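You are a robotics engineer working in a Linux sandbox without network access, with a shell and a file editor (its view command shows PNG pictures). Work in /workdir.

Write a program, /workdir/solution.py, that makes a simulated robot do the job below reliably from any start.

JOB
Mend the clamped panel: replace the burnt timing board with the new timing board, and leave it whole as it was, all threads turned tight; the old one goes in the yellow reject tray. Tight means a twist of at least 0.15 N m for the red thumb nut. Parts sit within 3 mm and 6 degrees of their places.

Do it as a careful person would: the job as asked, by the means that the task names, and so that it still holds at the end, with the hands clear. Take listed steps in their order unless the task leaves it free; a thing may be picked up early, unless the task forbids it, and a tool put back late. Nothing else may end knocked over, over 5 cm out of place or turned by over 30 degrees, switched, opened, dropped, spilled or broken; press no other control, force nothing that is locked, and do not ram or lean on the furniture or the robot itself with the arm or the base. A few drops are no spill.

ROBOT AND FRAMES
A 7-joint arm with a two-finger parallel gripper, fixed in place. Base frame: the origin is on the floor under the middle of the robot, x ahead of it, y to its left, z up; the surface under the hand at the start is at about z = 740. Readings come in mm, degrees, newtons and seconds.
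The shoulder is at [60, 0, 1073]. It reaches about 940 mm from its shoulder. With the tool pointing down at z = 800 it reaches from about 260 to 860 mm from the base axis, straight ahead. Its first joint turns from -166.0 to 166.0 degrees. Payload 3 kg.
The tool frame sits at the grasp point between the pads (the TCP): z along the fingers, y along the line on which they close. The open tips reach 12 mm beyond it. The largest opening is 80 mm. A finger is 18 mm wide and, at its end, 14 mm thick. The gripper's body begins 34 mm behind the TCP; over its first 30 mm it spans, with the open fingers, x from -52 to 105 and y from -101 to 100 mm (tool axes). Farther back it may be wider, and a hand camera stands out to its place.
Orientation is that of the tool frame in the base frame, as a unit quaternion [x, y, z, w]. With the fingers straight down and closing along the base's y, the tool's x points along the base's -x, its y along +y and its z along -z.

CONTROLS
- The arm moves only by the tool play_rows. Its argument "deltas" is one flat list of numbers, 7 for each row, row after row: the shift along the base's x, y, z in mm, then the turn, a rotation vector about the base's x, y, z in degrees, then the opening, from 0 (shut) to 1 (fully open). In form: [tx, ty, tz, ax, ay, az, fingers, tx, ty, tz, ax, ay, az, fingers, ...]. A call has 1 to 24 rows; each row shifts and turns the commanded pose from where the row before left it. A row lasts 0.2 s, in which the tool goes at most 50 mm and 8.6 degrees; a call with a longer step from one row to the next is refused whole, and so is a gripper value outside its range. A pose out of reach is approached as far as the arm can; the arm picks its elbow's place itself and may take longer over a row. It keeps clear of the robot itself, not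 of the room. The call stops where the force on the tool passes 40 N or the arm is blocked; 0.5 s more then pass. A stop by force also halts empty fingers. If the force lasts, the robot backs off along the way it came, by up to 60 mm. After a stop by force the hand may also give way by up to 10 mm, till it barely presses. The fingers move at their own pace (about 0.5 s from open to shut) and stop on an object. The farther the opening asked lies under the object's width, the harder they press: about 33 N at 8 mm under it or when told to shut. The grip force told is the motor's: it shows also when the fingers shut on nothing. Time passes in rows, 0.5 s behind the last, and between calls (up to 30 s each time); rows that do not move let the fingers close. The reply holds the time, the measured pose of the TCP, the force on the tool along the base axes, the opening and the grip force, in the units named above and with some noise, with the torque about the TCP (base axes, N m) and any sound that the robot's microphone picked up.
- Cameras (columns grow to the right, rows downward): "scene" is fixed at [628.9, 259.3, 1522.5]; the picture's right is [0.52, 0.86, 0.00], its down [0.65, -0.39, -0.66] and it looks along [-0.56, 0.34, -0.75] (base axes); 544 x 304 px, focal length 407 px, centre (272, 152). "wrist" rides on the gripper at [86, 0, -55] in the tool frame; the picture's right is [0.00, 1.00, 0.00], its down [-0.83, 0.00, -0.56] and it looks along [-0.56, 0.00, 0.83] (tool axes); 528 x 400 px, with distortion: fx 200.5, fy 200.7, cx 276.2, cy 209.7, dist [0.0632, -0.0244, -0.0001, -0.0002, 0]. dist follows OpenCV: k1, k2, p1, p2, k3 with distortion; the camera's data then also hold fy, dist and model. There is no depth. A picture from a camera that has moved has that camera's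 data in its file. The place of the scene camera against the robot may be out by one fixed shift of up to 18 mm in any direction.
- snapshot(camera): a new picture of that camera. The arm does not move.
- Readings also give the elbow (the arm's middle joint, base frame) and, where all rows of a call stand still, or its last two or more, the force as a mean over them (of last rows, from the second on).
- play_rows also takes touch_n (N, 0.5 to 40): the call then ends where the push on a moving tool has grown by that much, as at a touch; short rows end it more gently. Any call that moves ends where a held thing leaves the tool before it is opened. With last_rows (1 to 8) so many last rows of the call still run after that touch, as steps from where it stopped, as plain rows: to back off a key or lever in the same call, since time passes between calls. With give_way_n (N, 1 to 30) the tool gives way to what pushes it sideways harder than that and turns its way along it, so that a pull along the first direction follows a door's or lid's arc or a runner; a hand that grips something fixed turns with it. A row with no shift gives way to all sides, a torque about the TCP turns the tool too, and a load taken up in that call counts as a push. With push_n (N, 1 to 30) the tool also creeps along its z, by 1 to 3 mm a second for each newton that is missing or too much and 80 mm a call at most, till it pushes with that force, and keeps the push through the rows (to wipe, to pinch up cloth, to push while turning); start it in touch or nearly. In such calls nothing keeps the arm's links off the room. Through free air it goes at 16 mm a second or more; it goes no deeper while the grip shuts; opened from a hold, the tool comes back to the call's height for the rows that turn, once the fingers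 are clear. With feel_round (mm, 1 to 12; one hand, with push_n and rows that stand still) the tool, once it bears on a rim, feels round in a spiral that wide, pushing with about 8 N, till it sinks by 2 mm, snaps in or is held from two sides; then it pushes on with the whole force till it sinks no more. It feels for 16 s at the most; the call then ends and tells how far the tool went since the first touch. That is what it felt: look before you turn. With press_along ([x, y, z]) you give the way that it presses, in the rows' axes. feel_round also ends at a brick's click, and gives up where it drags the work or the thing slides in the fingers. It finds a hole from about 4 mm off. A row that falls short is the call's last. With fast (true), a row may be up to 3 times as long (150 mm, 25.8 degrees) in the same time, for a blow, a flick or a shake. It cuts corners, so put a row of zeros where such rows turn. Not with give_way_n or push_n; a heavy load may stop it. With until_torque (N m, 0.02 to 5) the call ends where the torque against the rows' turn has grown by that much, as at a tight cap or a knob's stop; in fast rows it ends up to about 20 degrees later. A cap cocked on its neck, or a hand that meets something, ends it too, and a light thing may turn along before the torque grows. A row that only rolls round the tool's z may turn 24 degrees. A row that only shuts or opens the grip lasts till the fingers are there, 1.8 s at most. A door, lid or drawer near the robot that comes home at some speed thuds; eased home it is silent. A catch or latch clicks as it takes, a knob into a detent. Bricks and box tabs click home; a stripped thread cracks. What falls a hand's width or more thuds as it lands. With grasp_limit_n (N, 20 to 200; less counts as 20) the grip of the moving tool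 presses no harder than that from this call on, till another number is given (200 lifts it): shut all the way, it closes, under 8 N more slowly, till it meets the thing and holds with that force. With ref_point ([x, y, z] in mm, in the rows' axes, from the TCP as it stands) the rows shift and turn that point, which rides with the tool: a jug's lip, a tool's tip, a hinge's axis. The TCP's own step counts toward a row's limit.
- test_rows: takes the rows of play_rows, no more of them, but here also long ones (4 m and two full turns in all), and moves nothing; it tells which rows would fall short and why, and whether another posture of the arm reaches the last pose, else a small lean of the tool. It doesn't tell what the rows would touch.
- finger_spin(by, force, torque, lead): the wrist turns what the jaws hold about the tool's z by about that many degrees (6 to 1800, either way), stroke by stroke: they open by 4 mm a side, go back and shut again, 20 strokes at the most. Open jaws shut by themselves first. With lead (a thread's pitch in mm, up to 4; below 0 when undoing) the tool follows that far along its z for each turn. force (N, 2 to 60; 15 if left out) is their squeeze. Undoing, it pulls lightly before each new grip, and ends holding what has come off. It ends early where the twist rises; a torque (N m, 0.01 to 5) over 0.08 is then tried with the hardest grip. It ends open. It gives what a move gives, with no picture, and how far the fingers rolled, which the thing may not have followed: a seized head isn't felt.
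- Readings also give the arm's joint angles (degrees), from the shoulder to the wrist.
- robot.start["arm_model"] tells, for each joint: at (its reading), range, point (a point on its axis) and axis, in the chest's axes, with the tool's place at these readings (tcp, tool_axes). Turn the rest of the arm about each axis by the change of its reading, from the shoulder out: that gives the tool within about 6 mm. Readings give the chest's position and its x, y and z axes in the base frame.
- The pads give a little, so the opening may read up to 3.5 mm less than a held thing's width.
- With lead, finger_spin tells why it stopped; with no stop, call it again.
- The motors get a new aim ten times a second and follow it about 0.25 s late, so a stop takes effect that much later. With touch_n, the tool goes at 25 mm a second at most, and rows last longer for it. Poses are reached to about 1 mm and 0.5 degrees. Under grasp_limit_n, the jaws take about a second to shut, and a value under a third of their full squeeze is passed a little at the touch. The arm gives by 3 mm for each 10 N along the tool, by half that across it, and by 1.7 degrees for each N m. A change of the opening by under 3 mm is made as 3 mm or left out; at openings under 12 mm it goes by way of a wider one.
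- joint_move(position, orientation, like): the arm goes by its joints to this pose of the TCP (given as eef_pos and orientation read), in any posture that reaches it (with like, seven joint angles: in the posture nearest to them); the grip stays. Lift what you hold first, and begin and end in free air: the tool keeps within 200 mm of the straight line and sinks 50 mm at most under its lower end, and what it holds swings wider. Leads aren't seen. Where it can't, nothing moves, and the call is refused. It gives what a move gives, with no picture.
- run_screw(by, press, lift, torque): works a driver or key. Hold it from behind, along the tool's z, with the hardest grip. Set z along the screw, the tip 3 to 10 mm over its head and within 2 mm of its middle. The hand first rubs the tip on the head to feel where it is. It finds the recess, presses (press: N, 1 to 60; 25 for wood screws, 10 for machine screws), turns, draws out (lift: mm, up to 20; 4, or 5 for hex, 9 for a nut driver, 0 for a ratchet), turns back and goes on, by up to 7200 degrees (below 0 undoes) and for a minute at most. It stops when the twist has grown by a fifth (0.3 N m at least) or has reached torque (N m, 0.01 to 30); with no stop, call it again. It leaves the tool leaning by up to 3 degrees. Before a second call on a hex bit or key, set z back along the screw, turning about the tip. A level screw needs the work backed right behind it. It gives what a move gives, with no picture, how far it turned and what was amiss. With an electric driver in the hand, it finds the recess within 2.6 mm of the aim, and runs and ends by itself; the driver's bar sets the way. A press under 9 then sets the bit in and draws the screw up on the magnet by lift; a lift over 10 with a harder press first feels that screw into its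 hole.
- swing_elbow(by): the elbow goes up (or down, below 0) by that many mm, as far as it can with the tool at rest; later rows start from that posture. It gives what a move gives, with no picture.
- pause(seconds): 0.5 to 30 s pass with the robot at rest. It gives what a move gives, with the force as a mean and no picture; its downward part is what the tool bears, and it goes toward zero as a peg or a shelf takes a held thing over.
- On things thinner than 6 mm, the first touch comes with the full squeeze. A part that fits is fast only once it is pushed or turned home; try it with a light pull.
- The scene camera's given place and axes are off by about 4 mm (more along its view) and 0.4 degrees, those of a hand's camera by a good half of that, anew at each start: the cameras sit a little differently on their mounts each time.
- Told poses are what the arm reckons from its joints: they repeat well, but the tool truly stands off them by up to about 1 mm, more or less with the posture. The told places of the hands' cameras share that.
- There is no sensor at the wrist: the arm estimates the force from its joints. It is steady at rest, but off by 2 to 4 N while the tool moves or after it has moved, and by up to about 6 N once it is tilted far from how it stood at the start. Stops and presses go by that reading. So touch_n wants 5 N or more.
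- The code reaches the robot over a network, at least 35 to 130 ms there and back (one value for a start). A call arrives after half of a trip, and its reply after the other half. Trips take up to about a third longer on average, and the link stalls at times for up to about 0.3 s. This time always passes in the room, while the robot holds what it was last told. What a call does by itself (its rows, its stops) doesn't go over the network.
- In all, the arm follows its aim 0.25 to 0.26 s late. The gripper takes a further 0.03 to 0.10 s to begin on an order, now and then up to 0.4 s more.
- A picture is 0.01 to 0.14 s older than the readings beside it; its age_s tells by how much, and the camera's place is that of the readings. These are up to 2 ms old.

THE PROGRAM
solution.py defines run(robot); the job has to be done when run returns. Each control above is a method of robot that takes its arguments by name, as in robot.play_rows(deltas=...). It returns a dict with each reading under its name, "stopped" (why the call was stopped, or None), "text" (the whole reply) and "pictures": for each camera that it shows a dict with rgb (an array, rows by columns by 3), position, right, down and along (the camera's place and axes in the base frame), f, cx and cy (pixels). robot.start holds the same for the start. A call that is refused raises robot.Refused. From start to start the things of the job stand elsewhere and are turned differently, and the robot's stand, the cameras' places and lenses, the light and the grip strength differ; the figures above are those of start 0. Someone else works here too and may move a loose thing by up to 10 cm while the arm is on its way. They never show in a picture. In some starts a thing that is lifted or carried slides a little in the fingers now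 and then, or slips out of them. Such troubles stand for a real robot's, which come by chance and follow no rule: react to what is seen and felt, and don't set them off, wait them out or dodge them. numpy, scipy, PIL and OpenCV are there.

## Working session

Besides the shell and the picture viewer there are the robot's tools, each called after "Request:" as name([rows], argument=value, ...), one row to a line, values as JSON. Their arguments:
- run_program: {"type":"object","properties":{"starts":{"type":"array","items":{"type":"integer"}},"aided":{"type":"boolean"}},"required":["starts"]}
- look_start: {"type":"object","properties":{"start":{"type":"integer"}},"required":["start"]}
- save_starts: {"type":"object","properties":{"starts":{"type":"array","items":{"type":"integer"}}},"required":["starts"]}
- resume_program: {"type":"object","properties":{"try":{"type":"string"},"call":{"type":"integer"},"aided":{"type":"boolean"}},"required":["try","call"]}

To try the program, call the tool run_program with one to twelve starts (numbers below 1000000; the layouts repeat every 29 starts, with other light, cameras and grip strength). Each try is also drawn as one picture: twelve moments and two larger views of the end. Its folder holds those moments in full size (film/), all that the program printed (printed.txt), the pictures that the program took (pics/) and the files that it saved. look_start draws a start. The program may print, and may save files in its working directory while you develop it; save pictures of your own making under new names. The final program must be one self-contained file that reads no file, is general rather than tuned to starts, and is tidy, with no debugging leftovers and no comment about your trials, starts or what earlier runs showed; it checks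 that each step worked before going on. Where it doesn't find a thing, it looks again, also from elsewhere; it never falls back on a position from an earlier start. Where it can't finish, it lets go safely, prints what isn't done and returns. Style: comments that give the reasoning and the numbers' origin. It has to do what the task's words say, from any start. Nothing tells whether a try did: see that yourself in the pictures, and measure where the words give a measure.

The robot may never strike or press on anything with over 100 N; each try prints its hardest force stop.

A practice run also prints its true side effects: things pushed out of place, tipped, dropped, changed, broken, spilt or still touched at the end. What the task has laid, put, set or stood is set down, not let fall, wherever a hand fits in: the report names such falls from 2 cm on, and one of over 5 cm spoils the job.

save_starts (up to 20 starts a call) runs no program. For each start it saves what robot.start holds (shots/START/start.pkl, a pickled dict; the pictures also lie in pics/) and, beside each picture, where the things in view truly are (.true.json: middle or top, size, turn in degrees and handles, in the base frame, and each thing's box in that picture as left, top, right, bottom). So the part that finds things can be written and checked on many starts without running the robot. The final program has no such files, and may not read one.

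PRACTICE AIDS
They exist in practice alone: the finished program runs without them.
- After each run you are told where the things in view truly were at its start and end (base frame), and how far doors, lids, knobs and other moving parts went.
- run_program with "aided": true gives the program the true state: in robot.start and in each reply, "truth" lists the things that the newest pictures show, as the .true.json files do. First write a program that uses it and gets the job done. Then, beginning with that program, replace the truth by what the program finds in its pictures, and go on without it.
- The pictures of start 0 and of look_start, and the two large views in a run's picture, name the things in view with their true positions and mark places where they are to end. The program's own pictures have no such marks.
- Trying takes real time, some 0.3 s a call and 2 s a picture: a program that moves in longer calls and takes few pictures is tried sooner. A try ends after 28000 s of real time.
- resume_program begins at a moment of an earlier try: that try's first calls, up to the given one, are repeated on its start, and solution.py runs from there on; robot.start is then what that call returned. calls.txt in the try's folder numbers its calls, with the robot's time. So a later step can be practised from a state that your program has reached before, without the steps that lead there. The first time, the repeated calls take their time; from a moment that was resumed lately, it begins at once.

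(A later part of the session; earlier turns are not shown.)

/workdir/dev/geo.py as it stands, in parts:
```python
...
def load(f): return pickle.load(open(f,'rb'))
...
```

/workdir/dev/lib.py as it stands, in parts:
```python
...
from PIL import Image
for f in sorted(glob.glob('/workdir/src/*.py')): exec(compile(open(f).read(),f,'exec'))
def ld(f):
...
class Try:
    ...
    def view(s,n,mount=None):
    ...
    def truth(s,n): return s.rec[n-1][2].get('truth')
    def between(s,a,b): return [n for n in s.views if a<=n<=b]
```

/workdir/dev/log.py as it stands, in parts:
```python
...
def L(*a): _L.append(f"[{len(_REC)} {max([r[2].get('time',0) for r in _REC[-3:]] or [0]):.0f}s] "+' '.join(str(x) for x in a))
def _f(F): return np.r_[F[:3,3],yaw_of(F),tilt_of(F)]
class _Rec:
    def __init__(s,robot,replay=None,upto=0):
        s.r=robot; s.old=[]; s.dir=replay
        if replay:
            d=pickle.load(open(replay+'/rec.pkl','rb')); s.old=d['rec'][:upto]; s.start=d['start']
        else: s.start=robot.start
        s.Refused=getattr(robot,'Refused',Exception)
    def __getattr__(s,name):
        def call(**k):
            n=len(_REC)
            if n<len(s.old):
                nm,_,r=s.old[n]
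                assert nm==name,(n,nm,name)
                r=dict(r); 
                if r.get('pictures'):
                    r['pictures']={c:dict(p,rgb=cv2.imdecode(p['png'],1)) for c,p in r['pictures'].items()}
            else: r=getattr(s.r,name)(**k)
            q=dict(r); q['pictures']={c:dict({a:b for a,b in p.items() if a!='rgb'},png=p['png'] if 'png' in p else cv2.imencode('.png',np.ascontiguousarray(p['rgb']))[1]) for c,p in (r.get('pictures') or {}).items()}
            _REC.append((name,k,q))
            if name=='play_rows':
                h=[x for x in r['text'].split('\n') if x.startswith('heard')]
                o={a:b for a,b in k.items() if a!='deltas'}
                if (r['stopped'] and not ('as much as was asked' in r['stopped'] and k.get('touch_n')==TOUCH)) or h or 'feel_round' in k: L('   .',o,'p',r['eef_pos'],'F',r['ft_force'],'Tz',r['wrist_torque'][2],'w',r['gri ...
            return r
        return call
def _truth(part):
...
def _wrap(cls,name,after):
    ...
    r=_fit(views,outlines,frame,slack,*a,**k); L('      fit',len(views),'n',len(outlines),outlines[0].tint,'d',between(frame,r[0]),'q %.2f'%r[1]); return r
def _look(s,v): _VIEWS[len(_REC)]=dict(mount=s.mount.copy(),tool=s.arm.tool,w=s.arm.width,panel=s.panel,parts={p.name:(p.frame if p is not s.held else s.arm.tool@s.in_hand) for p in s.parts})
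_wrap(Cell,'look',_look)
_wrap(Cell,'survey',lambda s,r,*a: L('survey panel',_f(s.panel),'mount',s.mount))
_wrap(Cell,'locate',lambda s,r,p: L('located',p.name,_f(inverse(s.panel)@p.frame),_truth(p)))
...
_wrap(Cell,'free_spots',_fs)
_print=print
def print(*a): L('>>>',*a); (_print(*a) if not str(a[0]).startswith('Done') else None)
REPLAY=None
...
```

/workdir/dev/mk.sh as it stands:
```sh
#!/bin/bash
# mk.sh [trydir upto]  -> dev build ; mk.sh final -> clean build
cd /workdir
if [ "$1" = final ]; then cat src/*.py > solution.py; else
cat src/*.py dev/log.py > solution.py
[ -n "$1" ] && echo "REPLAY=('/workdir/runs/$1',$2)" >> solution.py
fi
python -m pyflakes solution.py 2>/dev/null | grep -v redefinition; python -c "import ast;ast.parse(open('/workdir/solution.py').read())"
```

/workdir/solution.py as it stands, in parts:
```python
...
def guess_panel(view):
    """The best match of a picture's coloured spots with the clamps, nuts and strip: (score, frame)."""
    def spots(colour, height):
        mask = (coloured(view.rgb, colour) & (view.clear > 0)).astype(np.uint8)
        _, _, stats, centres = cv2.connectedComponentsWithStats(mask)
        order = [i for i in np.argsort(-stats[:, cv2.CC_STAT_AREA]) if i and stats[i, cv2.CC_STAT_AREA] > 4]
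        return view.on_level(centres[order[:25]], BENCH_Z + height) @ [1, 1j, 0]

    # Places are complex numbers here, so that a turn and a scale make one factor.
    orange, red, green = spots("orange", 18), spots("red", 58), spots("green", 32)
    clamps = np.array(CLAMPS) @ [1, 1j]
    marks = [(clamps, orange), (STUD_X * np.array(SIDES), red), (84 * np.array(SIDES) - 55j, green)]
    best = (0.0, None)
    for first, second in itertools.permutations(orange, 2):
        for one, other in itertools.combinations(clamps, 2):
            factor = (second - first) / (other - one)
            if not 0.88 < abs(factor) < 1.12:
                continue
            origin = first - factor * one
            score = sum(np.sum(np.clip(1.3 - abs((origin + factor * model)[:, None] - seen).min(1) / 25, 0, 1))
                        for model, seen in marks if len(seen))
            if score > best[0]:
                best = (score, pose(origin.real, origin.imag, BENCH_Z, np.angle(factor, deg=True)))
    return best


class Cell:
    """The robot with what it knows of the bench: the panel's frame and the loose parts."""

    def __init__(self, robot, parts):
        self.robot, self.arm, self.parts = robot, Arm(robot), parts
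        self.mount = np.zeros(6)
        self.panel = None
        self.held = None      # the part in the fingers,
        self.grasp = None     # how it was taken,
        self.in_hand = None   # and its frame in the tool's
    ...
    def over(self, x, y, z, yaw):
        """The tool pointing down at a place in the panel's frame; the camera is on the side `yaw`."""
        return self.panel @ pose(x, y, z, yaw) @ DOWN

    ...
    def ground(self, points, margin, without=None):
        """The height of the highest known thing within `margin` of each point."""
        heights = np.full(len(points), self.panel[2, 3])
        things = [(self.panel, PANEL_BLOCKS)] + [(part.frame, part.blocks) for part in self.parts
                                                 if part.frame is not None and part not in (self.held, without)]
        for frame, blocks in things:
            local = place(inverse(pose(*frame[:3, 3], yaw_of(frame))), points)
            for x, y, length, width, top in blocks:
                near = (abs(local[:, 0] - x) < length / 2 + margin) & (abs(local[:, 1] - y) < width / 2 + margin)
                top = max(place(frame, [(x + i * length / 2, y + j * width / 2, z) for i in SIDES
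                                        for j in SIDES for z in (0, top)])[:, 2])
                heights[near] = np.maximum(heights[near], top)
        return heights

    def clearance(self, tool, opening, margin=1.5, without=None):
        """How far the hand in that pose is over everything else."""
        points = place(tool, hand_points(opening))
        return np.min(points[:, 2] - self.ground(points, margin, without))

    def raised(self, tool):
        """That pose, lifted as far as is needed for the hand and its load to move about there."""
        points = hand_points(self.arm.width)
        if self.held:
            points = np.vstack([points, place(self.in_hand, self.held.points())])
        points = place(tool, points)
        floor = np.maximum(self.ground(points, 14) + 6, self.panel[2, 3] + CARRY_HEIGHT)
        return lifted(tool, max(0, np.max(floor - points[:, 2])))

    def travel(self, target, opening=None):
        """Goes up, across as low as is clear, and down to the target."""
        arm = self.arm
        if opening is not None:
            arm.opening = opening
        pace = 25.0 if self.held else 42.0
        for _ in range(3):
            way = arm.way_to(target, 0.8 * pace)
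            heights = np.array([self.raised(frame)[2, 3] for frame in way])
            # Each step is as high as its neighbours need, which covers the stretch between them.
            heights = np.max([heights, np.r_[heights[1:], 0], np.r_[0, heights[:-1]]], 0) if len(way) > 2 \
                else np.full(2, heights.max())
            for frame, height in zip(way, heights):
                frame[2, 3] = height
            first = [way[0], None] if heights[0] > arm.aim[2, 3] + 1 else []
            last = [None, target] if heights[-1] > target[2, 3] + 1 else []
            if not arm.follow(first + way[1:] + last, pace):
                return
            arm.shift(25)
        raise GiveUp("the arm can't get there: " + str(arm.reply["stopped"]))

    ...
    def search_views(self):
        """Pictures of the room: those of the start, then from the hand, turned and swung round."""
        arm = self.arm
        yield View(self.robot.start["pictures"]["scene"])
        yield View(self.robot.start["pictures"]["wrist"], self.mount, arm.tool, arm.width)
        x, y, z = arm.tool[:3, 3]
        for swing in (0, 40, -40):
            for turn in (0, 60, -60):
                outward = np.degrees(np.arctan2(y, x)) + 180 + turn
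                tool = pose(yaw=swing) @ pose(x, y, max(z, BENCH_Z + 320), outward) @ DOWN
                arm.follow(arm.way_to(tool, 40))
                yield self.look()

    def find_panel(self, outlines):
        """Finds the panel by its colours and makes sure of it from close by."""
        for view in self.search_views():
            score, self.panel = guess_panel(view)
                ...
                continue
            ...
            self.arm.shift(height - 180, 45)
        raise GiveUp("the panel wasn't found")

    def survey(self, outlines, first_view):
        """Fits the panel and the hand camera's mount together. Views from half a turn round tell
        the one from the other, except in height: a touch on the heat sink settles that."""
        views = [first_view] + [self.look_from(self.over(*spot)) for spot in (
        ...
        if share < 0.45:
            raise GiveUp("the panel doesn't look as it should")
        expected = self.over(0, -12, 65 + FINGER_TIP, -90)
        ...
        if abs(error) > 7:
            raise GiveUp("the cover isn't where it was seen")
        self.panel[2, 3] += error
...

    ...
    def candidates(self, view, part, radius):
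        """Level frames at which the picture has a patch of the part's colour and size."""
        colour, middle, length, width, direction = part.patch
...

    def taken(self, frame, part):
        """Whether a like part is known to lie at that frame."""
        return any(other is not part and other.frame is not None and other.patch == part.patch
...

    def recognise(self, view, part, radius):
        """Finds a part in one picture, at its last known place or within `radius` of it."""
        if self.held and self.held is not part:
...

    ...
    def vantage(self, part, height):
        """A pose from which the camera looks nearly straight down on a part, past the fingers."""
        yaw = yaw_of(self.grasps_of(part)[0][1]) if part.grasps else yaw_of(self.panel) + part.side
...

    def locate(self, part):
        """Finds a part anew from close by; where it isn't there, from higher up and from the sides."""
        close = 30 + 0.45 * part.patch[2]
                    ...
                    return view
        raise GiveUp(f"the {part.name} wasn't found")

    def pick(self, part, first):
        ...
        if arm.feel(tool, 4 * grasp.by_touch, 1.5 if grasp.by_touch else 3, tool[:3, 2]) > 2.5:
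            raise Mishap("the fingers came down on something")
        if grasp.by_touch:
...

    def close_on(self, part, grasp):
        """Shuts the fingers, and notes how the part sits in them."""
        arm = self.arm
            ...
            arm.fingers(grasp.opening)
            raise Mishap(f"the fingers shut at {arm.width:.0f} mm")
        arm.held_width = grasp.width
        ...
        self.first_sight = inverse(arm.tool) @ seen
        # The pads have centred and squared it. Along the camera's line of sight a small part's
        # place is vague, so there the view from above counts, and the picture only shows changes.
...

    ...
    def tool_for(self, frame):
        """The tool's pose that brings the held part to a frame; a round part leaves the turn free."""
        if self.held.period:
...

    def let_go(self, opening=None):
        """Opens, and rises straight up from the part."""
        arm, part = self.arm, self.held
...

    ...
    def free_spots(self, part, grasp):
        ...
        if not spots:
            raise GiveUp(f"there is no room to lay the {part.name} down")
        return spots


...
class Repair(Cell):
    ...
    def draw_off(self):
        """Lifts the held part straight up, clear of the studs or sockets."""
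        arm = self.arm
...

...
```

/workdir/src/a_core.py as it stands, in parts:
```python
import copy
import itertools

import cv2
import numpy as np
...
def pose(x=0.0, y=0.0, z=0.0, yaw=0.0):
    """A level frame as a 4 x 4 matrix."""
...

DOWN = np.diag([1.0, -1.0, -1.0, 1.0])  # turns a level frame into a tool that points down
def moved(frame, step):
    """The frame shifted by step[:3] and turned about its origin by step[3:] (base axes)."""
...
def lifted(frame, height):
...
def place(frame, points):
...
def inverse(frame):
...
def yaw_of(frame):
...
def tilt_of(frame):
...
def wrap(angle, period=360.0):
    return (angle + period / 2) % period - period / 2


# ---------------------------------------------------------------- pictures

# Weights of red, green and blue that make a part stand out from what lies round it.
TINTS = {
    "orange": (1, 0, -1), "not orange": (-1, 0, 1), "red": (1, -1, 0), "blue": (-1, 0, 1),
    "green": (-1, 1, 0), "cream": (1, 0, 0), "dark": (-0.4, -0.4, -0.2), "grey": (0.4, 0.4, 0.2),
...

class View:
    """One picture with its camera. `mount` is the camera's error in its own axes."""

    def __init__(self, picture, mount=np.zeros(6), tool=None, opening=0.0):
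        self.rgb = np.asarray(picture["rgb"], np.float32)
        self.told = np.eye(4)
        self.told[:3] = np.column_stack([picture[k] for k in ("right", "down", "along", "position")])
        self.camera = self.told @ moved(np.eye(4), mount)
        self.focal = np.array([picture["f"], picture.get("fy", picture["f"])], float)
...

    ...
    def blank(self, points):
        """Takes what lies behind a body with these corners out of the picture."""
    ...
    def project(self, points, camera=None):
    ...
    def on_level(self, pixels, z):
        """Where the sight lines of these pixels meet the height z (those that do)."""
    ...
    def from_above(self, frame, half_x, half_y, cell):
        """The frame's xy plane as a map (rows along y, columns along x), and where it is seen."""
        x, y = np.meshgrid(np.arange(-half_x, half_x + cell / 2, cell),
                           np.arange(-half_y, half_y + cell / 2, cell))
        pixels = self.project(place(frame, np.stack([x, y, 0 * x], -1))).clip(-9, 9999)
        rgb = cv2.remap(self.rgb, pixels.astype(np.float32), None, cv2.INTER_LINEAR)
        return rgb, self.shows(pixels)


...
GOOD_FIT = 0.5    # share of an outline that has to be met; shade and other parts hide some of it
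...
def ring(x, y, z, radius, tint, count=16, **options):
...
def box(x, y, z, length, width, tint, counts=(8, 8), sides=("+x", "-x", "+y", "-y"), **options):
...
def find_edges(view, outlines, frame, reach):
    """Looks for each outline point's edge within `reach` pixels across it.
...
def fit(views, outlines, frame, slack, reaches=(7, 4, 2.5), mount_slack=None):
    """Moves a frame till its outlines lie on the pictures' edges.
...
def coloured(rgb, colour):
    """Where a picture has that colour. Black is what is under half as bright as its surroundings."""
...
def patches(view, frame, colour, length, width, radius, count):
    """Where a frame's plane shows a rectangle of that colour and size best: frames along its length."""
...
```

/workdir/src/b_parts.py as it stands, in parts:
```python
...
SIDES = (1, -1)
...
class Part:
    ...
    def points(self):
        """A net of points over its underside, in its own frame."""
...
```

```bash
cd /workdir; cat > dev/m3.py <<'E'
exec(open('/workdir/dev/lib.py').read())
from scipy.optimize import least_squares
from scipy.sparse import lil_matrix
key=sys.argv[1]; tries=sys.argv[2:]
def R2(o,w): o.wall=w; return o
class Foot(Outline): pass
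SH={'thumb nut':(dict(r=12.5,zt=14,wall=10,h=2.3),lambda g:[ring(0,0,g['zt'],g['r'],'red',32,wall=g['wall']),ring(0,0,14,g['h'],'dark',8)],(0,0,7)),
 'cable link':(dict(l=26,w=30.8,z=8.6,wall=.8),lambda g:[box(0,0,g['z'],g['l'],g['w'],'orange',(10,10),wall=g['wall'])],(0,0,4.3)),
 'shield cover':(dict(sl=30,sw=40,sy=-12,sz=32,wall=15,l=127.5,w=85.5,y=-22,z=17,h=2.8),lambda g:[box(0,g['sy'],g['sz'],g['sl'],g['sw'],"dark",(6,6),("+x","-x","-y"),wall=g['wall']),box(0,g['y'],g['z'],g['l'],g['w'],"grey",(10,7),weight=.5)]+[ring(47*s,0,g['z'],g['h'],'dark',10) for s in SIDES],(0,-22,16)),
}
G0,shape,cen=SH[key]; keys=list(G0)
groups={}
for name in tries:
    t=Try(name)
    for n,m in t.views.items():
        if m['panel'] is None or not m['mount'].any() or n<25: continue
        for th in t.truth(n) or []:
            if key in th['name'] and 'centre' in th and th['tilt']==0 and th['foot_top_z'][0]==740:
                c=np.array(th['centre'],float); v=t.view(n); v.tool=None
                if np.linalg.norm(v.camera[:3,3]-c)<230 and np.linalg.norm(m['tool'][:3,3]-c)>22:
                    F=pose(*c[:2],0,th['yaw'])@pose(-cen[0],-cen[1]); F[2,3]=m['panel'][2,3]
                    groups.setdefault((name,tuple(c)),[F,[]])[1].append(v)
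groups=[g for g in groups.values() if len(g[1])>1]; print(len(groups),[len(g[1]) for g in groups])
g=dict(G0); X=np.zeros((len(groups),4))
for reach in(6,4,3,2,2):
    obs=[]
    for i,(F,vs) in enumerate(groups):
        Fi=moved(F,np.r_[X[i,:3],0,0,X[i,3]])
        for v in vs:
            for j,o in enumerate(shape(g)):
                p,n,d,wt,e=find_edges(v,[o],Fi,reach)
                if len(p)<3: continue
                idx=np.argmin(np.linalg.norm(p[:,None,:2]-o.points[None,:,:2],axis=2),1); low=np.abs(p[:,2]-o.points[idx,2])>1e-6
                obs.append((i,v,j,idx,low,n,d,wt))
    def res(x):
        S=shape(dict(zip(keys,x[:len(keys)]))); XX=x[len(keys):].reshape(-1,4); r=[]
        FF=[moved(groups[i][0],np.r_[XX[i,:3],0,0,XX[i,3]]) for i in range(len(groups))]
        for i,v,j,idx,low,n,d,wt in obs:
            o=S[j]; p=o.points[idx].copy(); p[low,2]-=o.wall or 0
            r.append(wt*(np.sum(v.project(place(FF[i],p))*n,1)-d))
        return np.concatenate(r+[(x[:len(keys)]-[G0[k] for k in keys])*.05,(XX*[.05,.05,3,.05]).ravel()])
    s=least_squares(res,np.r_[[g[k] for k in keys],X.ravel()],loss='cauchy',f_scale=reach/4,max_nfev=10)
    g=dict(zip(keys,s.x)); X=s.x[len(keys):].reshape(-1,4)
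print({k:round(float(v),2) for k,v in g.items()},'med',np.median(abs(s.fun))); print(X.T)
E
T="015_start0 015_start1 015_start2 015_start3"; for k in "thumb nut" "cable link" "shield cover"; do python dev/m3.py "$k" $T & done; wait
```

```text
0 []
{'sl': 30.0, 'sw': 40.0, 'sy': -12.0, 'sz': 32.0, 'wall': 15.0, 'l': 127.5, 'w': 85.5, 'y': -22.0, 'z': 17.0, 'h': 2.8} med 0.0
[]
9 [3, 3, 17, 18, 11, 8, 5, 16, 10]
{'l': 26.19, 'w': 30.89, 'z': 9.03, 'wall': 0.08} med 0.17074420788679845
[[ 0.43  1.04  1.52  0.64  0.37  2.09  1.56 -0.33 -0.24]
 [-0.69 -0.74 -0.61 -0.86 -0.76 -1.41 -1.42 -0.7  -0.95]
 [-0.04  0.06  0.18 -0.06 -0.52 -0.28 -0.04  0.04  0.1 ]
 [-0.32  0.17 -0.47 -0.03  0.05 -0.04  0.23  0.45  0.56]]
9 [22, 30, 6, 38, 33, 20, 13, 27, 32]
{'r': 12.53, 'zt': 13.85, 'wall': 9.53, 'h': 2.58} med 0.17501405844030213
[[ 1.28  1.28  0.6  -0.09  0.31  0.99  2.53 -0.11 -0.03]
 [-1.62 -1.24 -0.99 -0.43 -0.19 -1.19 -1.52 -0.64 -0.21]
 [ 0.65  0.65  0.74  0.5   0.36 -0.2   0.02  0.55  0.52]
 [-2.95  5.11  5.15 -1.8   3.32 -1.18  0.   -3.67 -2.06]]
```

```bash
cd /workdir; python - <<'E'
import re
s=open('dev/m3.py').read()
s=s.replace("}\nG0,shape,cen",""" 'timing board':(dict(l=112,w=50,y=-10,z=1.6,zr=1.6,r=6.1,sy=-28,sw=8.6,sz=3.2,wall=1.6),lambda g:[box(0,g['y'],g['z'],g['l'],g['w'],COL,(14,8))]+[ring(47*s,0,g['zr'],g['r'],'cream',16) for s in SIDES]+[box(30*s,g['sy'],g['sz'],27,g['sw'],'cream',(5,1),('+y','-y'),wall=g['wall']) for s in SIDES],(0,-10,3)),
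}
COL='blue' if 'new' in key else 'green'
G0,shape,cen""").replace("SH[key]","SH[key.replace('new ','').replace('burnt ','')]")
s=s.replace("th['tilt']==0 and th['foot_top_z'][0]==740","th['tilt']==0 and th['foot_top_z'][0] in ZS").replace("F[2,3]=m['panel'][2,3]","F[2,3]=m['panel'][2,3]+ZS[th['foot_top_z'][0]]")
s=s.replace("groups={}","groups={}; ZS={740:0,771:31.1,758:18,744:4} if 'board' in key else {740:0,739:0}")
s=s.replace("                if len(p)<3: continue","                if len(p)<3 or len(p)<.5*e: continue")
open('dev/m3.py','w').write(s)
exec(open('/workdir/dev/lib.py').read())
t=Try('015_start1')
for n in (12,200,260):
    n=min(k for k in t.views if k>=n); print([th for th in t.truth(n) if 'cover' in th['name'] or 'board' in th['name'] and 'centre' in th])
E
T="015_start0 015_start1 015_start2 015_start3"; for k in "new timing board" "burnt timing board" "shield cover"; do (python dev/m3.py "$k" $T | sed "s/^/${k:0:3} /") & done; wait
```

```text
[{'name': 'new timing board', 'centre': [563.0, 180.0, 761.0], 'size': [112.0, 50.0, 5.0], 'yaw': -70.0, 'tilt': 0, 'foot_top_z': [758.0, 763.0]}, {'name': 'shield cover', 'centre': [439.0, 468.0, 789.0], 'size': [128.0, 85.0, 32.0], 'yaw': -45.0, 'tilt': 0, 'foot_top_z': [773.0, 805.0]}, {'name': 'timing board leaflet', 'centre': [697.0, 566.0, 873.0], 'size': [420.0, 193.0, 265.0], 'yaw': -46.0, 'tilt': 0, 'foot_top_z': [740.0, 1005.0]}, {'name': 'board rest', 'centre': [563.0, 180.0, 749.0], 'size': [110.0, 60.0, 18.0], 'yaw': -70.0, 'tilt': 0, 'foot_top_z': [740.0, 758.0]}]
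[{'name': 'new timing board', 'centre': [563.0, 180.0, 761.0], 'size': [112.0, 50.0, 5.0], 'yaw': -70.0, 'tilt': 0, 'foot_top_z': [758.0, 763.0]}, {'name': 'shield cover', 'centre': [278.0, 415.0, 755.0], 'size': [128.0, 85.0, 32.0], 'yaw': -45.0, 'tilt': 3, 'foot_top_z': [737.0, 774.0]}, {'name': 'burnt timing board', 'centre': [448.0, 476.0, 775.0], 'size': [112.0, 50.0, 5.0], 'yaw': -45.0, 'tilt': 0, 'foot_top_z': [772.0, 777.0]}, {'name': 'timing board leaflet', 'centre': [697.0, 566.0, 873.0], 'size': [420.0, 193.0, 265.0], 'yaw': -46.0, 'tilt': 0, 'foot_top_z': [740.0, 1005.0]}, {'name': 'timing board box', 'centre': [829.0, 243.0, 754.0], 'size': [105.0, 52.0, 28.0], 'yaw': -42.0, 'tilt': 0, 'foot_top_z': [740.0, 768.0]}, {'name': 'board rest', 'centre': [563.0, 180.0, 749.0], 'size': [110.0, 60.0, 18.0], 'yaw': -70.0, 'tilt': 0, 'foot_top_z': [740.0, 758.0]}]
[{'name': 'new timing board', 'centre': [447.0, 477.0, 775.0], 'size': [112.0, 50.0, 5.0], 'yaw': -46.0, 'tilt': 0, 'foot_top_z': [772.0, 777.0]}, {'name': 'shield cover', 'centre': [278.0, 415.0, 755.0], 'size': [128.0, 85.0, 32.0], 'yaw': -45.0, 'tilt': 3, 'foot_top_z': [737.0, 774.0]}, {'name': 'board rest', 'centre': [563.0, 180.0, 749.0], 'size': [110.0, 60.0, 18.0], 'yaw': -70.0, 'tilt': 0, 'foot_top_z': [740.0, 758.0]}, {'name': 'timing board leaflet', 'centre': [697.0, 566.0, 873.0], 'size': [420.0, 193.0, 265.0], 'yaw': -46.0, 'tilt': 0, 'foot_top_z': [740.0, 1005.0]}]
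shi 0 []
shi {'sl': 30.0, 'sw': 40.0, 'sy': -12.0, 'sz': 32.0, 'wall': 15.0, 'l': 127.5, 'w': 85.5, 'y': -22.0, 'z': 17.0, 'h': 2.8} med 0.0
shi []
bur 3 [3, 3, 2]
bur {'l': 111.67, 'w': 50.03, 'y': -9.64, 'z': 1.08, 'zr': 1.43, 'r': 6.09, 'sy': -27.83, 'sw': 8.21, 'sz': 3.01, 'wall': 0.08} med 0.10111701171123855
bur [[ 0.66 -0.16 -0.47]
bur  [-0.47 -0.69 -1.03]
bur  [-0.4   0.28 -0.01]
bur  [ 0.06 -0.37  0.08]]
new 4 [10, 6, 3, 11]
new {'l': 112.09, 'w': 50.19, 'y': -9.76, 'z': 1.4, 'zr': 1.44, 'r': 6.1, 'sy': -27.62, 'sw': 8.2, 'sz': 4.82, 'wall': 0.15} med 0.20647150437054052
new [[ 0.75  0.3  -0.   -0.89]
new  [-0.82 -0.53  0.   -0.7 ]
new  [-0.04 -0.01 -0.    0.05]
new  [ 0.25 -0.46  0.    0.06]]
```

```bash
cd /workdir; mkdir -p old; cp -r src old/src1; cat > src/b_parts.py <<'E'


# ---------------------------------------------------------------- the panel and its parts
# Sizes are in mm and were measured on the parts. The panel's frame lies on the bench under the
# middle between the two studs, with x along them and y toward the back. A part's frame lies at
# its foot. A block is (x, y, length, width, top): the room that something takes up.

SIDES = (1, -1)
STUD_X, STUD_TIP = 47.0, 61.0
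CLAMPS = [(124.0 * side, y) for side in SIDES for y in (-86.0, 66.0)]
CLAMP_TOP, STRIP_TOP, PANEL_TOP = 22.6, 32.5, 20.0
FRONT, RIGHT = -90.0, 0.0  # directions in the panel's frame

PANEL_OUTLINES = (
    [box(x, y, CLAMP_TOP, 27.3, 27.3, "orange", (5, 5), wall=None) for x, y in CLAMPS]
    + [ring(x, y, CLAMP_TOP + 1.2, 4.0, "not orange", 12) for x, y in CLAMPS]
    + [box(84 * side, -54.8, STRIP_TOP, 32.4, 16, "green", (5, 2), ("+y", "+x" if side > 0 else "-x"))
       for side in SIDES])
PANEL_COLOURS = {"green": [(0, -55, 200, 16, STRIP_TOP)],
                 "orange": [(x, y, 28, 28, 24) for x, y in CLAMPS]}
PANEL_BLOCKS = ([(0, -10, 268, 172, PANEL_TOP)] + PANEL_COLOURS["green"] + PANEL_COLOURS["orange"]
                + [block for side in SIDES for block in (
                    (30 * side, -52, 32, 9, 36.5),        # the strip's sockets
                    (30 * side, -27, 6, 6, 31.5),         # posts under the board
                    (STUD_X * side, 0, 12, 12, 31.5),
                    (STUD_X * side, 0, 5, 5, STUD_TIP))])


def corners(block, foot=0.0):
    x, y, length, width, top = block
    return [(x + i * length / 2, y + j * width / 2, z) for i in SIDES for j in SIDES for z in (foot, top)]


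def net(xs, ys, zs, spacing):
    """Points through a box, at most `spacing` apart."""
    axes = [np.linspace(low, high, int(np.ceil(abs(high - low) / spacing)) + 1) for low, high in (xs, ys, zs)]
    return np.stack(np.meshgrid(*axes), -1).reshape(-1, 3)


class Grasp:
    """Where the tool takes a part (part's frame), how far it opens, and the width it then reads.

    The fingertips reach 12 mm under the tool's point. A grasp `by_touch` sets them down on the part.
    """

    def __init__(self, x, y, z, yaw, opening, width, by_touch=False):
        self.tool, self.opening, self.width = pose(x, y, z, yaw) @ DOWN, opening, width
        self.by_touch = by_touch


@dataclass(eq=False)
class Part:
    """A loose thing: how it looks, how it is taken, where it belongs, and where it was last seen."""

    name: str
    outlines: list
    patch: tuple                  # its colour, and that patch's middle, length, width and direction
    blocks: list
    grasps: list                  # the best first
    period: int = 360             # the turn after which it is the same again; 0 for a round part
    home: np.ndarray = None       # its frame in the panel's
    facing: float = FRONT         # the side on which the hand's camera is best kept
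    parking: tuple = (0, -170)    # about where it can wait, in the panel's frame
    frame: np.ndarray = None
    astray: bool = False          # it has fallen, and `frame` is only a guess
    failed: list = field(default_factory=list)  # the tool's poses in which it couldn't be taken

    @property
    def top(self):
        return max(block[4] for block in self.blocks)

    @property
    def small(self):
        return self.patch[2] < 40

    def points(self):
        """A net of points over its underside, in its own frame."""
        x, y, length, width, _ = self.blocks[0]
        return net((x - length / 2, x + length / 2), (y - width / 2, y + width / 2), (0, 0), 8)

    def corners(self):
        return [corner for block in self.blocks for corner in corners(block)]

    def apart(self, one, other):
        """How far its corners move, at the most, from one frame to the other."""
        if not self.period:
            axis = [(0, 0, 0), (0, 0, self.top)]
            return np.linalg.norm(place(one, axis) - place(other, axis), axis=1).max()
        return min(np.linalg.norm(place(one @ pose(yaw=turn), self.corners()) - place(other, self.corners()),
                                  axis=1).max() for turn in range(0, 360, self.period))


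def thumb_nut(name, side, parking):
    """A red disc on a narrower boss. The fingertips end level with the disc's lower edge."""
    outlines = [ring(0, 0, 14, 12.5, "red", 32, wall=9.5), ring(0, 0, 14, 2.55, "dark", 10)]
    return Part(name, outlines, ("red", (0, 0, 10), 29, 25, 0), [(0, 0, 24, 24, 14)],
                [Grasp(0, 0, 15.5, 0, 34, 24.3)], 0, pose(STUD_X * side, 0, 50), FRONT, parking)


def cable_link(name, side):
    """An amber plate on two plugs. It is taken by the plugs' backs, else by the plate's other edges."""
    return Part(name, [box(0, 0, 9, 26.2, 30.9, "orange", (10, 10))],
                ("orange", (0, 0, 9), 31, 26, 90), [(0, 0, 26, 31, 9)],
                [Grasp(0, 0, 15.5, RIGHT, 39, 30.1), Grasp(0, 0, 15.5, FRONT, 34, 25.2)],
                180, pose(30 * side, -39.8, 35), RIGHT, (70, -160))


def shield_cover():
    """It is taken by its black heat sink, whose finned back gives no clean edge."""
    outlines = ([box(0, -12, 32, 30, 40, "dark", (6, 6), ("+x", "-x", "-y"), wall=15),
                 box(0, -22, 17, 127.5, 85.5, "grey", (10, 7), weight=0.5)]
                + [ring(STUD_X * side, 0, 17, 2.8, "dark", 10) for side in SIDES])
    return Part("shield cover", outlines, ("black", (0, -12, 24), 46, 32, 90),
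                [(0, -22, 128, 86, 17), (0, -12, 30, 40, 32)], [Grasp(0, -12, 31, FRONT, 42, 29.7)],
                360, pose(0, 0, 33), FRONT, (-75, -150))


def timing_board(name, colour, facing):
    """It is taken across its edges where it lies high, and by a socket's ends where it lies flat."""
    outlines = ([box(0, -10, 1.6, 112, 50, colour, (14, 8))]
                + [ring(STUD_X * side, 0, 1.6, 6.1, "cream", 16) for side in SIDES]
                + [box(30 * side, -27.8, 5, 27, 8.2, "cream", (5, 1), ("+y", "-y")) for side in SIDES])
    blocks = [(0, -10, 112, 50, 1.6)] + [(30 * side, -28, 31, 9, 5) for side in SIDES]
    grasps = ([Grasp(0, -10, 8.5, RIGHT, 62, 48.8)]
              + [Grasp(-30 * side, -28, 14.1, FRONT, 38, 30.8, by_touch=True) for side in SIDES])
    return Part(name, outlines, (colour, (0, -10, 1.6), 112, 50, 0), blocks, grasps,
                360, pose(0, 0, 31.5), facing)


def reject_tray():
    walls = [wall for side in SIDES for wall in ((55 * side, 0, 5, 160, 22), (0, 77.5 * side, 115, 5, 22))]
    return Part("reject tray", [box(0, 0, 22, 115, 160, "orange", (12, 16), wall=None)],
                ("yellow", (0, 0, 16), 160, 115, 90), [(0, 0, 115, 160, 4)] + walls, [], 180)
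E
cat > src/c_arm.py <<'E'


# ---------------------------------------------------------------- the arm

class GiveUp(Exception):
    """A step can't be finished."""


class Mishap(Exception):
    """A part has got away or isn't where it was seen: the step starts again."""


FINGER_TIP = 12.0  # mm beyond the tool's point
TOUCH = 7.0        # N; the force reading wanders by up to 4 N in a move
STILL = np.zeros(6)
WRIST_HEIGHT, WRIST_REACH = 210.0, 795.0  # mm over the tool, and from the shoulder (stretched: 807)
NEAREST = 300.0    # mm from the base axis; the told limit is 260


def hand_points(opening):
    """A net over the hand's underside (tool frame): pads, slanting fingers and body."""
    pad = net((-9, 9), (0, 14), (FINGER_TIP, FINGER_TIP), 3)
    slant = [(x, y, z) for x in (-9, 0, 9) for y, z in ((16, -4), (20, -12), (24, -20), (29, -30))]
    finger = np.vstack([pad, slant]) + [0, opening / 2, 0]
    return np.vstack([finger, finger * [1, -1, 1], net((-52, 105), (-101, 101), (-34, -34), 9)])


class Arm:
    """Moves the tool, and keeps track of the pose that it was last told (`aim`)."""

    def __init__(self, robot):
        self.robot = robot
        model = robot.start["arm_model"]
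        self.roll_range = model["range"][6]
        self.shoulder = np.add(robot.start["chest position"], model["point"][1])
        self.held_width = None
        self._read(robot.start)
        self.aim, self.opening = self.tool, self.width

    def _read(self, reply):
        self.reply = reply
        self.tool = pose(*reply["eef_pos"])
        self.tool[:3, :3] = Rotation.from_quat(reply["orientation"]).as_matrix()
        self.width = reply["grip_width"]

    def heard(self, sound):
        return any(line.startswith("heard") and sound in line for line in self.reply["text"].split("\n"))

    def play(self, steps, openings=None, **options):
        """Plays one call's rows and tells whether it was stopped or fell short."""
        # The robot rounds each row to a tenth; rounding the running sum keeps that from adding up.
        steps = np.diff(np.round(np.cumsum([STILL] + list(steps), 0), 1), axis=0)
        openings = [self.opening] * len(steps) if openings is None else openings
        rows = np.column_stack([steps, np.clip(np.array(openings) / 80, 0, 1)])
        self._read(self.robot.play_rows(deltas=rows.ravel().tolist(), **options))
        self.opening = openings[-1]
        for step in steps:
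            self.aim = moved(self.aim, step)
        stopped = (bool(self.reply["stopped"]) or "out of reach" in self.reply["text"]
                   or abs(between(self.tool, self.aim)).max() > 10)
        if stopped:
            self.aim = self.tool
        if self.held_width is not None and self.width < 0.5 * self.held_width:
            raise Mishap("it slipped out of the fingers")
        return stopped

    def follow(self, frames, pace=45.0, **options):
        """Goes through the frames (`pace` mm a row), resting at each None; tells whether it was stopped."""
        steps, last = [], self.aim
        for frame in frames:
            if frame is None:
                steps += [STILL] if steps else []
                continue
            step = between(last, frame)
            if abs(step).max() > 0.05:
                count = int(np.ceil(max(np.linalg.norm(step[:3]) / pace, np.linalg.norm(step[3:]) / 8.3)))
                steps, last = steps + [step / count] * count, frame
        return any(self.play(steps[i:i + 24], **options) for i in range(0, len(steps), 24))

    def settle(self, target):
        """Goes the last bit to a pose in free air. Poses come in steps of 1 mm and 0.5 degrees, so an
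        error of half a step is left alone, and only part of a larger one is taken out at a time."""
        self.follow([target], 5, **({"touch_n": TOUCH + 2} if target[2, 3] < self.aim[2, 3] - 2 else {}))
        for _ in range(4):
            error = between(self.tool, target)
            error = np.where(abs(error) > [0.55] * 3 + [0.32] * 3, 0.65 * error, 0)
            if abs(error).max() > 2:
                return
            if not error.any():
                break
            self.play([error])
        self.aim = target

    def shift(self, z, pace=20.0, **options):
        return self.follow([lifted(self.aim, z)], pace, **options)

    def feel(self, target, beyond=0.0, pace=3.0, way=(0, 0, -1)):
        """Goes along `way` till it touches, at most `beyond` past the target. Tells how far short
        of the target it is. A stray force reading can end a move, so an early touch is tried twice."""
        def short(frame):
            return (target[:3, 3] - frame[:3, 3]) @ way

        for _ in range(4):
            before = short(self.tool)
            end = moved(self.aim, np.r_[np.array(way) * (short(self.aim) + beyond), 0, 0, 0])
            touched = self.follow([end], pace, touch_n=TOUCH)
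            if not touched or min(before - short(self.tool), short(self.tool)) < 1.5:
                break
        return short(self.tool)

    def fingers(self, opening):
        self.held_width = None
        self.play([STILL], [opening])

    def within_reach(self, tool):
        """That pose, brought nearer to the shoulder or farther from the base as far as is needed."""
        rise = tool[2, 3] + WRIST_HEIGHT - self.shoulder[2]
        outward = tool[:2, 3] - self.shoulder[:2]
        farthest = np.sqrt(WRIST_REACH ** 2 - rise ** 2)
        xy = self.shoulder[:2] + outward * min(1, farthest / np.linalg.norm(outward))
        return moved(tool, np.r_[xy * max(1, NEAREST / np.linalg.norm(xy)) - tool[:2, 3], 0, 0, 0, 0])

    def turn_to(self, target):
        """The turn about the vertical to that pose that leaves the last joint nearest the middle of
        its range, and the room then left to that joint. The joint also takes up the arm's swing."""
        swing = wrap(np.degrees(np.arctan2(target[1, 3], target[0, 3])
                                - np.arctan2(self.aim[1, 3], self.aim[0, 3])))
        turn = wrap(yaw_of(target) - yaw_of(self.aim))
        off_middle = self.reply["joint angles"][6] + swing - turn - np.mean(self.roll_range)
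        return turn + off_middle - wrap(off_middle), np.ptp(self.roll_range) / 2 - abs(wrap(off_middle))

    def strain(self, tool):
        """How awkward a pose is: mm beyond the reach, and degrees within 20 of the last joint's end."""
        return (np.linalg.norm(between(tool, self.within_reach(tool))[:2])
                + max(0, 20 - self.turn_to(tool)[1]))

    def way_to(self, target, spacing):
        """Frames along the straight line to a pose."""
        turn, _ = self.turn_to(target)
        step = between(moved(self.aim, [0, 0, 0, 0, 0, turn]), target)
        count = int(np.ceil(max(np.linalg.norm(step[:2]) / spacing, abs(turn) / 8, 1)))
        return [moved(moved(self.aim, [0, 0, 0, 0, 0, turn * share]), step * share)
                for share in np.linspace(0, 1, count + 1)]
E
python - <<'E'
import pickle
st=pickle.load(open('/workdir/shots/0/start.pkl','rb')); print(st['arm_model']['range'], st.keys())
E
grep -h -o "heard: .*" runs/01*/log.txt | sort | uniq -c | head; python - <<'E'
exec(open('/workdir/dev/lib.py').read().replace("for f in sorted(glob.glob('/workdir/src/*.py'))","for f in sorted(glob.glob('/workdir/old/src1/*.py'))"))
import collections,re
c=collections.Counter()
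for n in ('014_start0','015_start0','015_start1','015_start2','015_start3'):
    t=Try(n)
    for nm,k,r in t.rec:
        for l in r['text'].split('\n'):
            c[nm+' '+re.sub(r'[-\d\.\[\], ]+','#',l)[:90]]+=1
for k,v in c.most_common(40): print(v,k)
E
```

```text
[[-164.0, 164.0], [-99.0, 99.0], [-164.0, 164.0], [6.0, 174.0], [-164.0, 164.0], [-33.0, 179.0], [-209.0, 119.0]] dict_keys(['stopped', 'text', 'time', 'eef_pos', 'orientation', 'ft_force', 'wrist_torque', 'grip_width', 'finger_force', 'joint angles', 'elbow', 'chest position', 'chest axes', 'pictures', 'arm_model'])
     10 heard: pop'] 
      5 heard: snap'] 
1395 play_rows time:#
1395 play_rows eef_pos:#
1395 play_rows orientation:#
1395 play_rows ft_force:#
1395 play_rows wrist_torque:#
1395 play_rows grip_width:#
1395 play_rows finger_force:#
1395 play_rows joint#angles:#
1395 play_rows elbow:#
1395 play_rows joints#allow#a#turn#about#the#tool's#z#of:#
1395 play_rows chest#position:#
1395 play_rows chest#axes:#
251 snapshot taken
139 play_rows mean#force:#
80 play_rows stopped#in#row#:#the#force#on#the#tool#changed#by#as#much#as#was#asked;#the#commanded#pose
10 play_rows heard:#pop
8 play_rows stops#so#far:#the#hardest#at#N
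8 play_rows stopped#in#row#:#the#force#on#the#tool#passed#its#limit#at#N#(the#readings#are#from#after#
5 play_rows heard:#snap
4 play_rows stopped#in#row#:#the#torque#grew#by#the#amount#asked;#the#commanded#pose#is#now#the#measur
3 play_rows stopped#in#row#:#the#held#thing#left#the#tool;#the#commanded#pose#is#now#the#measured#one
2 play_rows the#tool#went#since#the#first#touch:#
2 play_rows stopped#in#row#:#it#sank#and#bears#again#or#is#held#from#two#sides;#the#commanded#pose#is#
1 play_rows out#of#reach#approached#as#far#as#the#arm#can:#row#(row#:#the#arm#is#stretched;#short#by#m
```

```bash
cd /workdir; python - <<'E'
s=open('src/c_arm.py').read()
a=s.index('        self.follow([target], 5, **('); b=s.index('    def shift(')
s=s[:a]+'''        if all(self.follow([target], 5, touch_n=TOUCH + 2) for _ in range(3)):
            return
        for _ in range(4):
            error = between(self.tool, target)
            error = np.where(abs(error) > [0.55] * 3 + [0.32] * 3, 0.65 * error, 0)
            if not error.any() or self.play([error]):
                break
        self.aim = target

'''+s[b:]
open('src/c_arm.py','w').write(s)
s=open('src/a_core.py').read()
s=s.replace("import itertools\n","import itertools\nfrom dataclasses import dataclass, field\n")
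s=s.replace('''class View:
    """One picture with its camera. `mount` is the camera's error in its own axes."""
''','''def camera_of(picture):
    frame = np.eye(4)
    frame[:3] = np.column_stack([picture[key] for key in ("right", "down", "along", "position")])
    return frame


class View:
    """One picture with its camera. `mount` is the camera's error in its own axes."""
''').replace('''        self.told = np.eye(4)
        self.told[:3] = np.column_stack([picture[k] for k in ("right", "down", "along", "position")])
''','''        self.told = camera_of(picture)
''')
open('src/a_core.py','w').write(s)
E
cat > src/d_cell.py <<'E'


# ---------------------------------------------------------------- seeing

BENCH_Z = 740.0      # as told; the panel's survey measures it
CARRY_HEIGHT = 38.0  # over the bench: clears the parked cover (32 mm), and a slip falls little
# How a fallen part may lie: higher or lower than thought (mm), rolled or pitched (degrees).
LIES = [(0, 0, 0), (14, 0, 0), (-14, 0, 0), (5, 0, 16), (5, 0, -16), (5, 22, 0), (5, -22, 0)]


def guess_panel(view):
    """The best match of a picture's coloured spots with the clamps, nuts and strip: (score, frame)."""
    def spots(colour, height):
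        mask = (coloured(view.rgb, colour) & (view.clear > 0)).astype(np.uint8)
        _, _, stats, centres = cv2.connectedComponentsWithStats(mask)
        areas = stats[:, cv2.CC_STAT_AREA]
        largest = [i for i in np.argsort(-areas) if i and areas[i] > 4][:25]
        return view.on_level(centres[largest], BENCH_Z + height) @ [1, 1j, 0]

    # Places are complex numbers here, so that a turn and a scale make one factor.
    orange, red, green = spots("orange", 18), spots("red", 58), spots("green", 32)
    clamps = np.array(CLAMPS) @ [1, 1j]
    marks = [(clamps, orange), (STUD_X * np.array(SIDES), red), (84 * np.array(SIDES) - 55j, green)]
    best = (0.0, None)
    for first, second in itertools.permutations(orange, 2):
        for one, other in itertools.combinations(clamps, 2):
            factor = (second - first) / (other - one)
            if not 0.88 < abs(factor) < 1.12:
                continue
            origin = first - factor * one
            misses = np.concatenate([abs((origin + factor * model)[:, None] - seen).min(1)
                                     for model, seen in marks if len(seen)])
            score = np.sum(np.clip(1.3 - misses / 25, 0, 1))
            if score > best[0]:
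                best = (score, pose(origin.real, origin.imag, BENCH_Z, np.angle(factor, deg=True)))
    return best


class Cell:
    """The robot with what it knows of the bench: the panel's frame and the loose parts."""

    def __init__(self, robot, parts):
        self.robot, self.arm, self.parts = robot, Arm(robot), parts
        self.tool_in_camera = inverse(camera_of(robot.start["pictures"]["wrist"])) @ self.arm.tool
        self.mount = np.zeros(6)
        self.panel = None
        self.held = None     # the part in the fingers,
        self.grasp = None    # how it was taken,
        self.in_hand = None  # its frame in the tool's,
        self.sight = None    # and that frame as the hand's camera makes it out

    def look(self):
        picture = self.robot.snapshot(camera="wrist")["pictures"]["wrist"]
        # The arm may have crept on by a millimetre since its last reply; the camera's place tells.
        self.arm.tool = camera_of(picture) @ self.tool_in_camera
        return View(picture, self.mount, self.arm.tool, self.arm.width)

    def over(self, x, y, z, yaw=FRONT):
        """The tool pointing down at a place in the panel's frame; the camera is on the side `yaw`."""
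        return self.panel @ pose(x, y, z, yaw) @ DOWN

    # ------------------------------------------------------------ room

    def ground(self, points, margin, without=()):
        """The height of the highest known thing within `margin` of each point."""
        heights = np.full(len(points), self.panel[2, 3])
        things = [(part.frame, part.blocks) for part in self.parts
                  if part.frame is not None and part is not self.held and part not in without]
        for frame, blocks in [(self.panel, PANEL_BLOCKS)] + things:
            local = place(inverse(pose(*frame[:3, 3], yaw_of(frame))), points)[:, :2]
            for block in blocks:
                near = np.all(abs(local - block[:2]) < np.divide(block[2:4], 2) + margin, 1)
                heights[near] = np.maximum(heights[near], place(frame, corners(block))[:, 2].max())
        return heights

    def clearance(self, tool, opening, margin=1.5, without=()):
        """How far the hand in that pose is over everything else."""
        points = place(tool, hand_points(opening))
        return np.min(points[:, 2] - self.ground(points, margin, without))

    def raised(self, tool):
        """That pose, lifted as far as is needed for the hand and its load to move about there."""
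        points = hand_points(self.arm.width if self.held else max(self.arm.width, self.arm.opening))
        if self.held:
            points = np.vstack([points, place(self.in_hand, self.held.points())])
        points = place(tool, points)
        floor = np.maximum(self.ground(points, 14) + 6, self.panel[2, 3] + CARRY_HEIGHT)
        return lifted(tool, max(0, np.max(floor - points[:, 2])))

    def travel(self, target):
        """Goes up, across as low as is clear, and down to the target."""
        arm = self.arm
        pace = 25.0 if self.held else 42.0
        for _ in range(3):
            way = arm.way_to(target, 0.8 * pace)
            heights = np.array([self.raised(frame)[2, 3] for frame in way])
            # Each step is as high as its neighbours need, which covers the stretch between them.
            heights = np.max([heights, np.r_[heights[1:], 0], np.r_[0, heights[:-1]]], 0)
            for frame, height in zip(way, heights):
                frame[2, 3] = height
            first = [way[0], None] if heights[0] > arm.aim[2, 3] + 1 else []
            last = [None, target] if heights[-1] > target[2, 3] + 1 else []
            if not arm.follow(first + way[1:] + last + [None], pace):
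                return
            arm.shift(25)
        raise Mishap("the arm didn't get there")

    def look_from(self, tool):
        self.travel(self.raised(self.arm.within_reach(tool)))
        return self.look()

    # ------------------------------------------------------------ the panel

    def search_views(self):
        """Pictures of the room: those of the start, then from the hand, turned and swung round."""
        arm = self.arm
        yield View(self.robot.start["pictures"]["scene"])
        yield self.look()
        x, y, z = arm.tool[:3, 3]
        for swing in (0, 40, -40):
            for turn in (0, 60, -60):
                outward = np.degrees(np.arctan2(y, x)) + 180 + turn
                tool = pose(yaw=swing) @ pose(x, y, max(z, BENCH_Z + 320), outward) @ DOWN
                arm.follow(arm.way_to(tool, 40))
                yield self.look()

    def find_panel(self, outlines):
        """Finds the panel by its colours and makes sure of it from close by."""
        arm = self.arm
        for view in self.search_views():
            score, self.panel = guess_panel(view)
            if score < 4.2:  # of 8 marks; two of them match by construction
                continue
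            # Across at the present height, since nothing is known of the bench yet.
            height = max(arm.aim[2, 3] - BENCH_Z, 260)
            arm.follow(arm.way_to(arm.within_reach(self.over(0, -110, height)), 40))
            score, self.panel = guess_panel(self.look())
            if score < 5.5:
                continue
            view = self.look_from(self.over(0, -60, 180))
            score, self.panel = guess_panel(view)
            if score >= 5.5:
                self.panel, share, _ = fit([view], outlines, self.panel, (8, 8, 8, 0.3, 0.3, 3), (10, 7, 4, 3))
                if share > 0.4:
                    return view
            arm.shift(height - 180, 45)
        raise GiveUp("the panel wasn't found")

    def survey(self, outlines, first_view):
        """Fits the panel and the hand camera's mount together. Views from half a turn round tell
        the one from the other, except in height: a touch on the heat sink settles that."""
        spots = [(-15, -25, 115, -135), (0, -10, 105, -90), (10, -20, 115, -45), (20, -15, 110, 0),
                 (15, 0, 120, 45)]
        views = [first_view] + [self.look_from(self.over(*spot)) for spot in spots]
        self.panel, share, self.mount = fit(views, outlines, self.panel, (5, 5, 5, 0.1, 0.1, 1),
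                                            (8, 8, 6, 4, 3, 2.5), (2, 2, 2, 0.3, 0.3, 0.3))
        if share < 0.45:
            raise Mishap("the panel doesn't look as it should")
        expected = self.over(0, -12, 65 + FINGER_TIP)
        self.arm.opening = 0
        self.travel(lifted(expected, 12))
        error = self.arm.feel(expected, 10, 1.5)
        if abs(error) > 7:
            raise Mishap("the cover isn't where it was seen")
        self.panel[2, 3] += error
        self.mount[:3] += views[-1].told[2, :3] * error
        self.arm.shift(15)
        self.arm.opening = 40

    def bare_bench(self, frame, half_x, half_y, cell):
        """A map of where the bench before the panel is bare, round a frame that lies on it."""
        view = self.look_from(self.over(0, -125, 190))
        if self.held:
            view.blank(place(self.arm.tool @ self.in_hand, self.held.corners()))
        rgb, seen = view.from_above(frame, half_x, half_y, cell)
        points = place(frame, grid(half_x, half_y, cell))
        seen &= self.ground(points.reshape(-1, 3), 3).reshape(seen.shape) <= self.panel[2, 3]
        # Bare bench has the colour of the strip just before the panel, in light or shade, and
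        # hangs together with it; the bench's edge and all things on it differ.
        x, y, _ = np.moveaxis(place(inverse(self.panel), points), -1, 0)
        strip = seen & (abs(x) < 120) & (y > -150) & (y < -112)
        rgb = cv2.GaussianBlur(rgb, (0, 0), 0.8)
        value = rgb.sum(-1)
        shares = rgb / (value[..., None] + 1)
        bare = (seen & (abs(shares - np.median(shares[strip], 0)).max(-1) < 0.025)
                & (value > 0.3 * np.median(value[strip])))
        bare = cv2.morphologyEx(bare.astype(np.uint8), cv2.MORPH_OPEN, np.ones((3, 3), np.uint8))
        labels = cv2.connectedComponents(bare, connectivity=4)[1]
        return bare * np.isin(labels, labels[strip & (bare > 0)])

    # ------------------------------------------------------------ loose parts

    def candidates(self, view, part, radius):
        """Level frames at which the picture has a patch of the part's colour and size."""
        colour, middle, length, width, direction = part.patch
        search = copy.copy(view)
        search.clear = view.clear.copy()
        for other in self.parts:
            if other is not part and other.frame is not None and other.patch[0] == colour:
                search.blank(place(other.frame, other.corners()))
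        for block in PANEL_COLOURS.get(colour, []):
            search.blank(place(self.panel, corners(block, block[4] - 8)))
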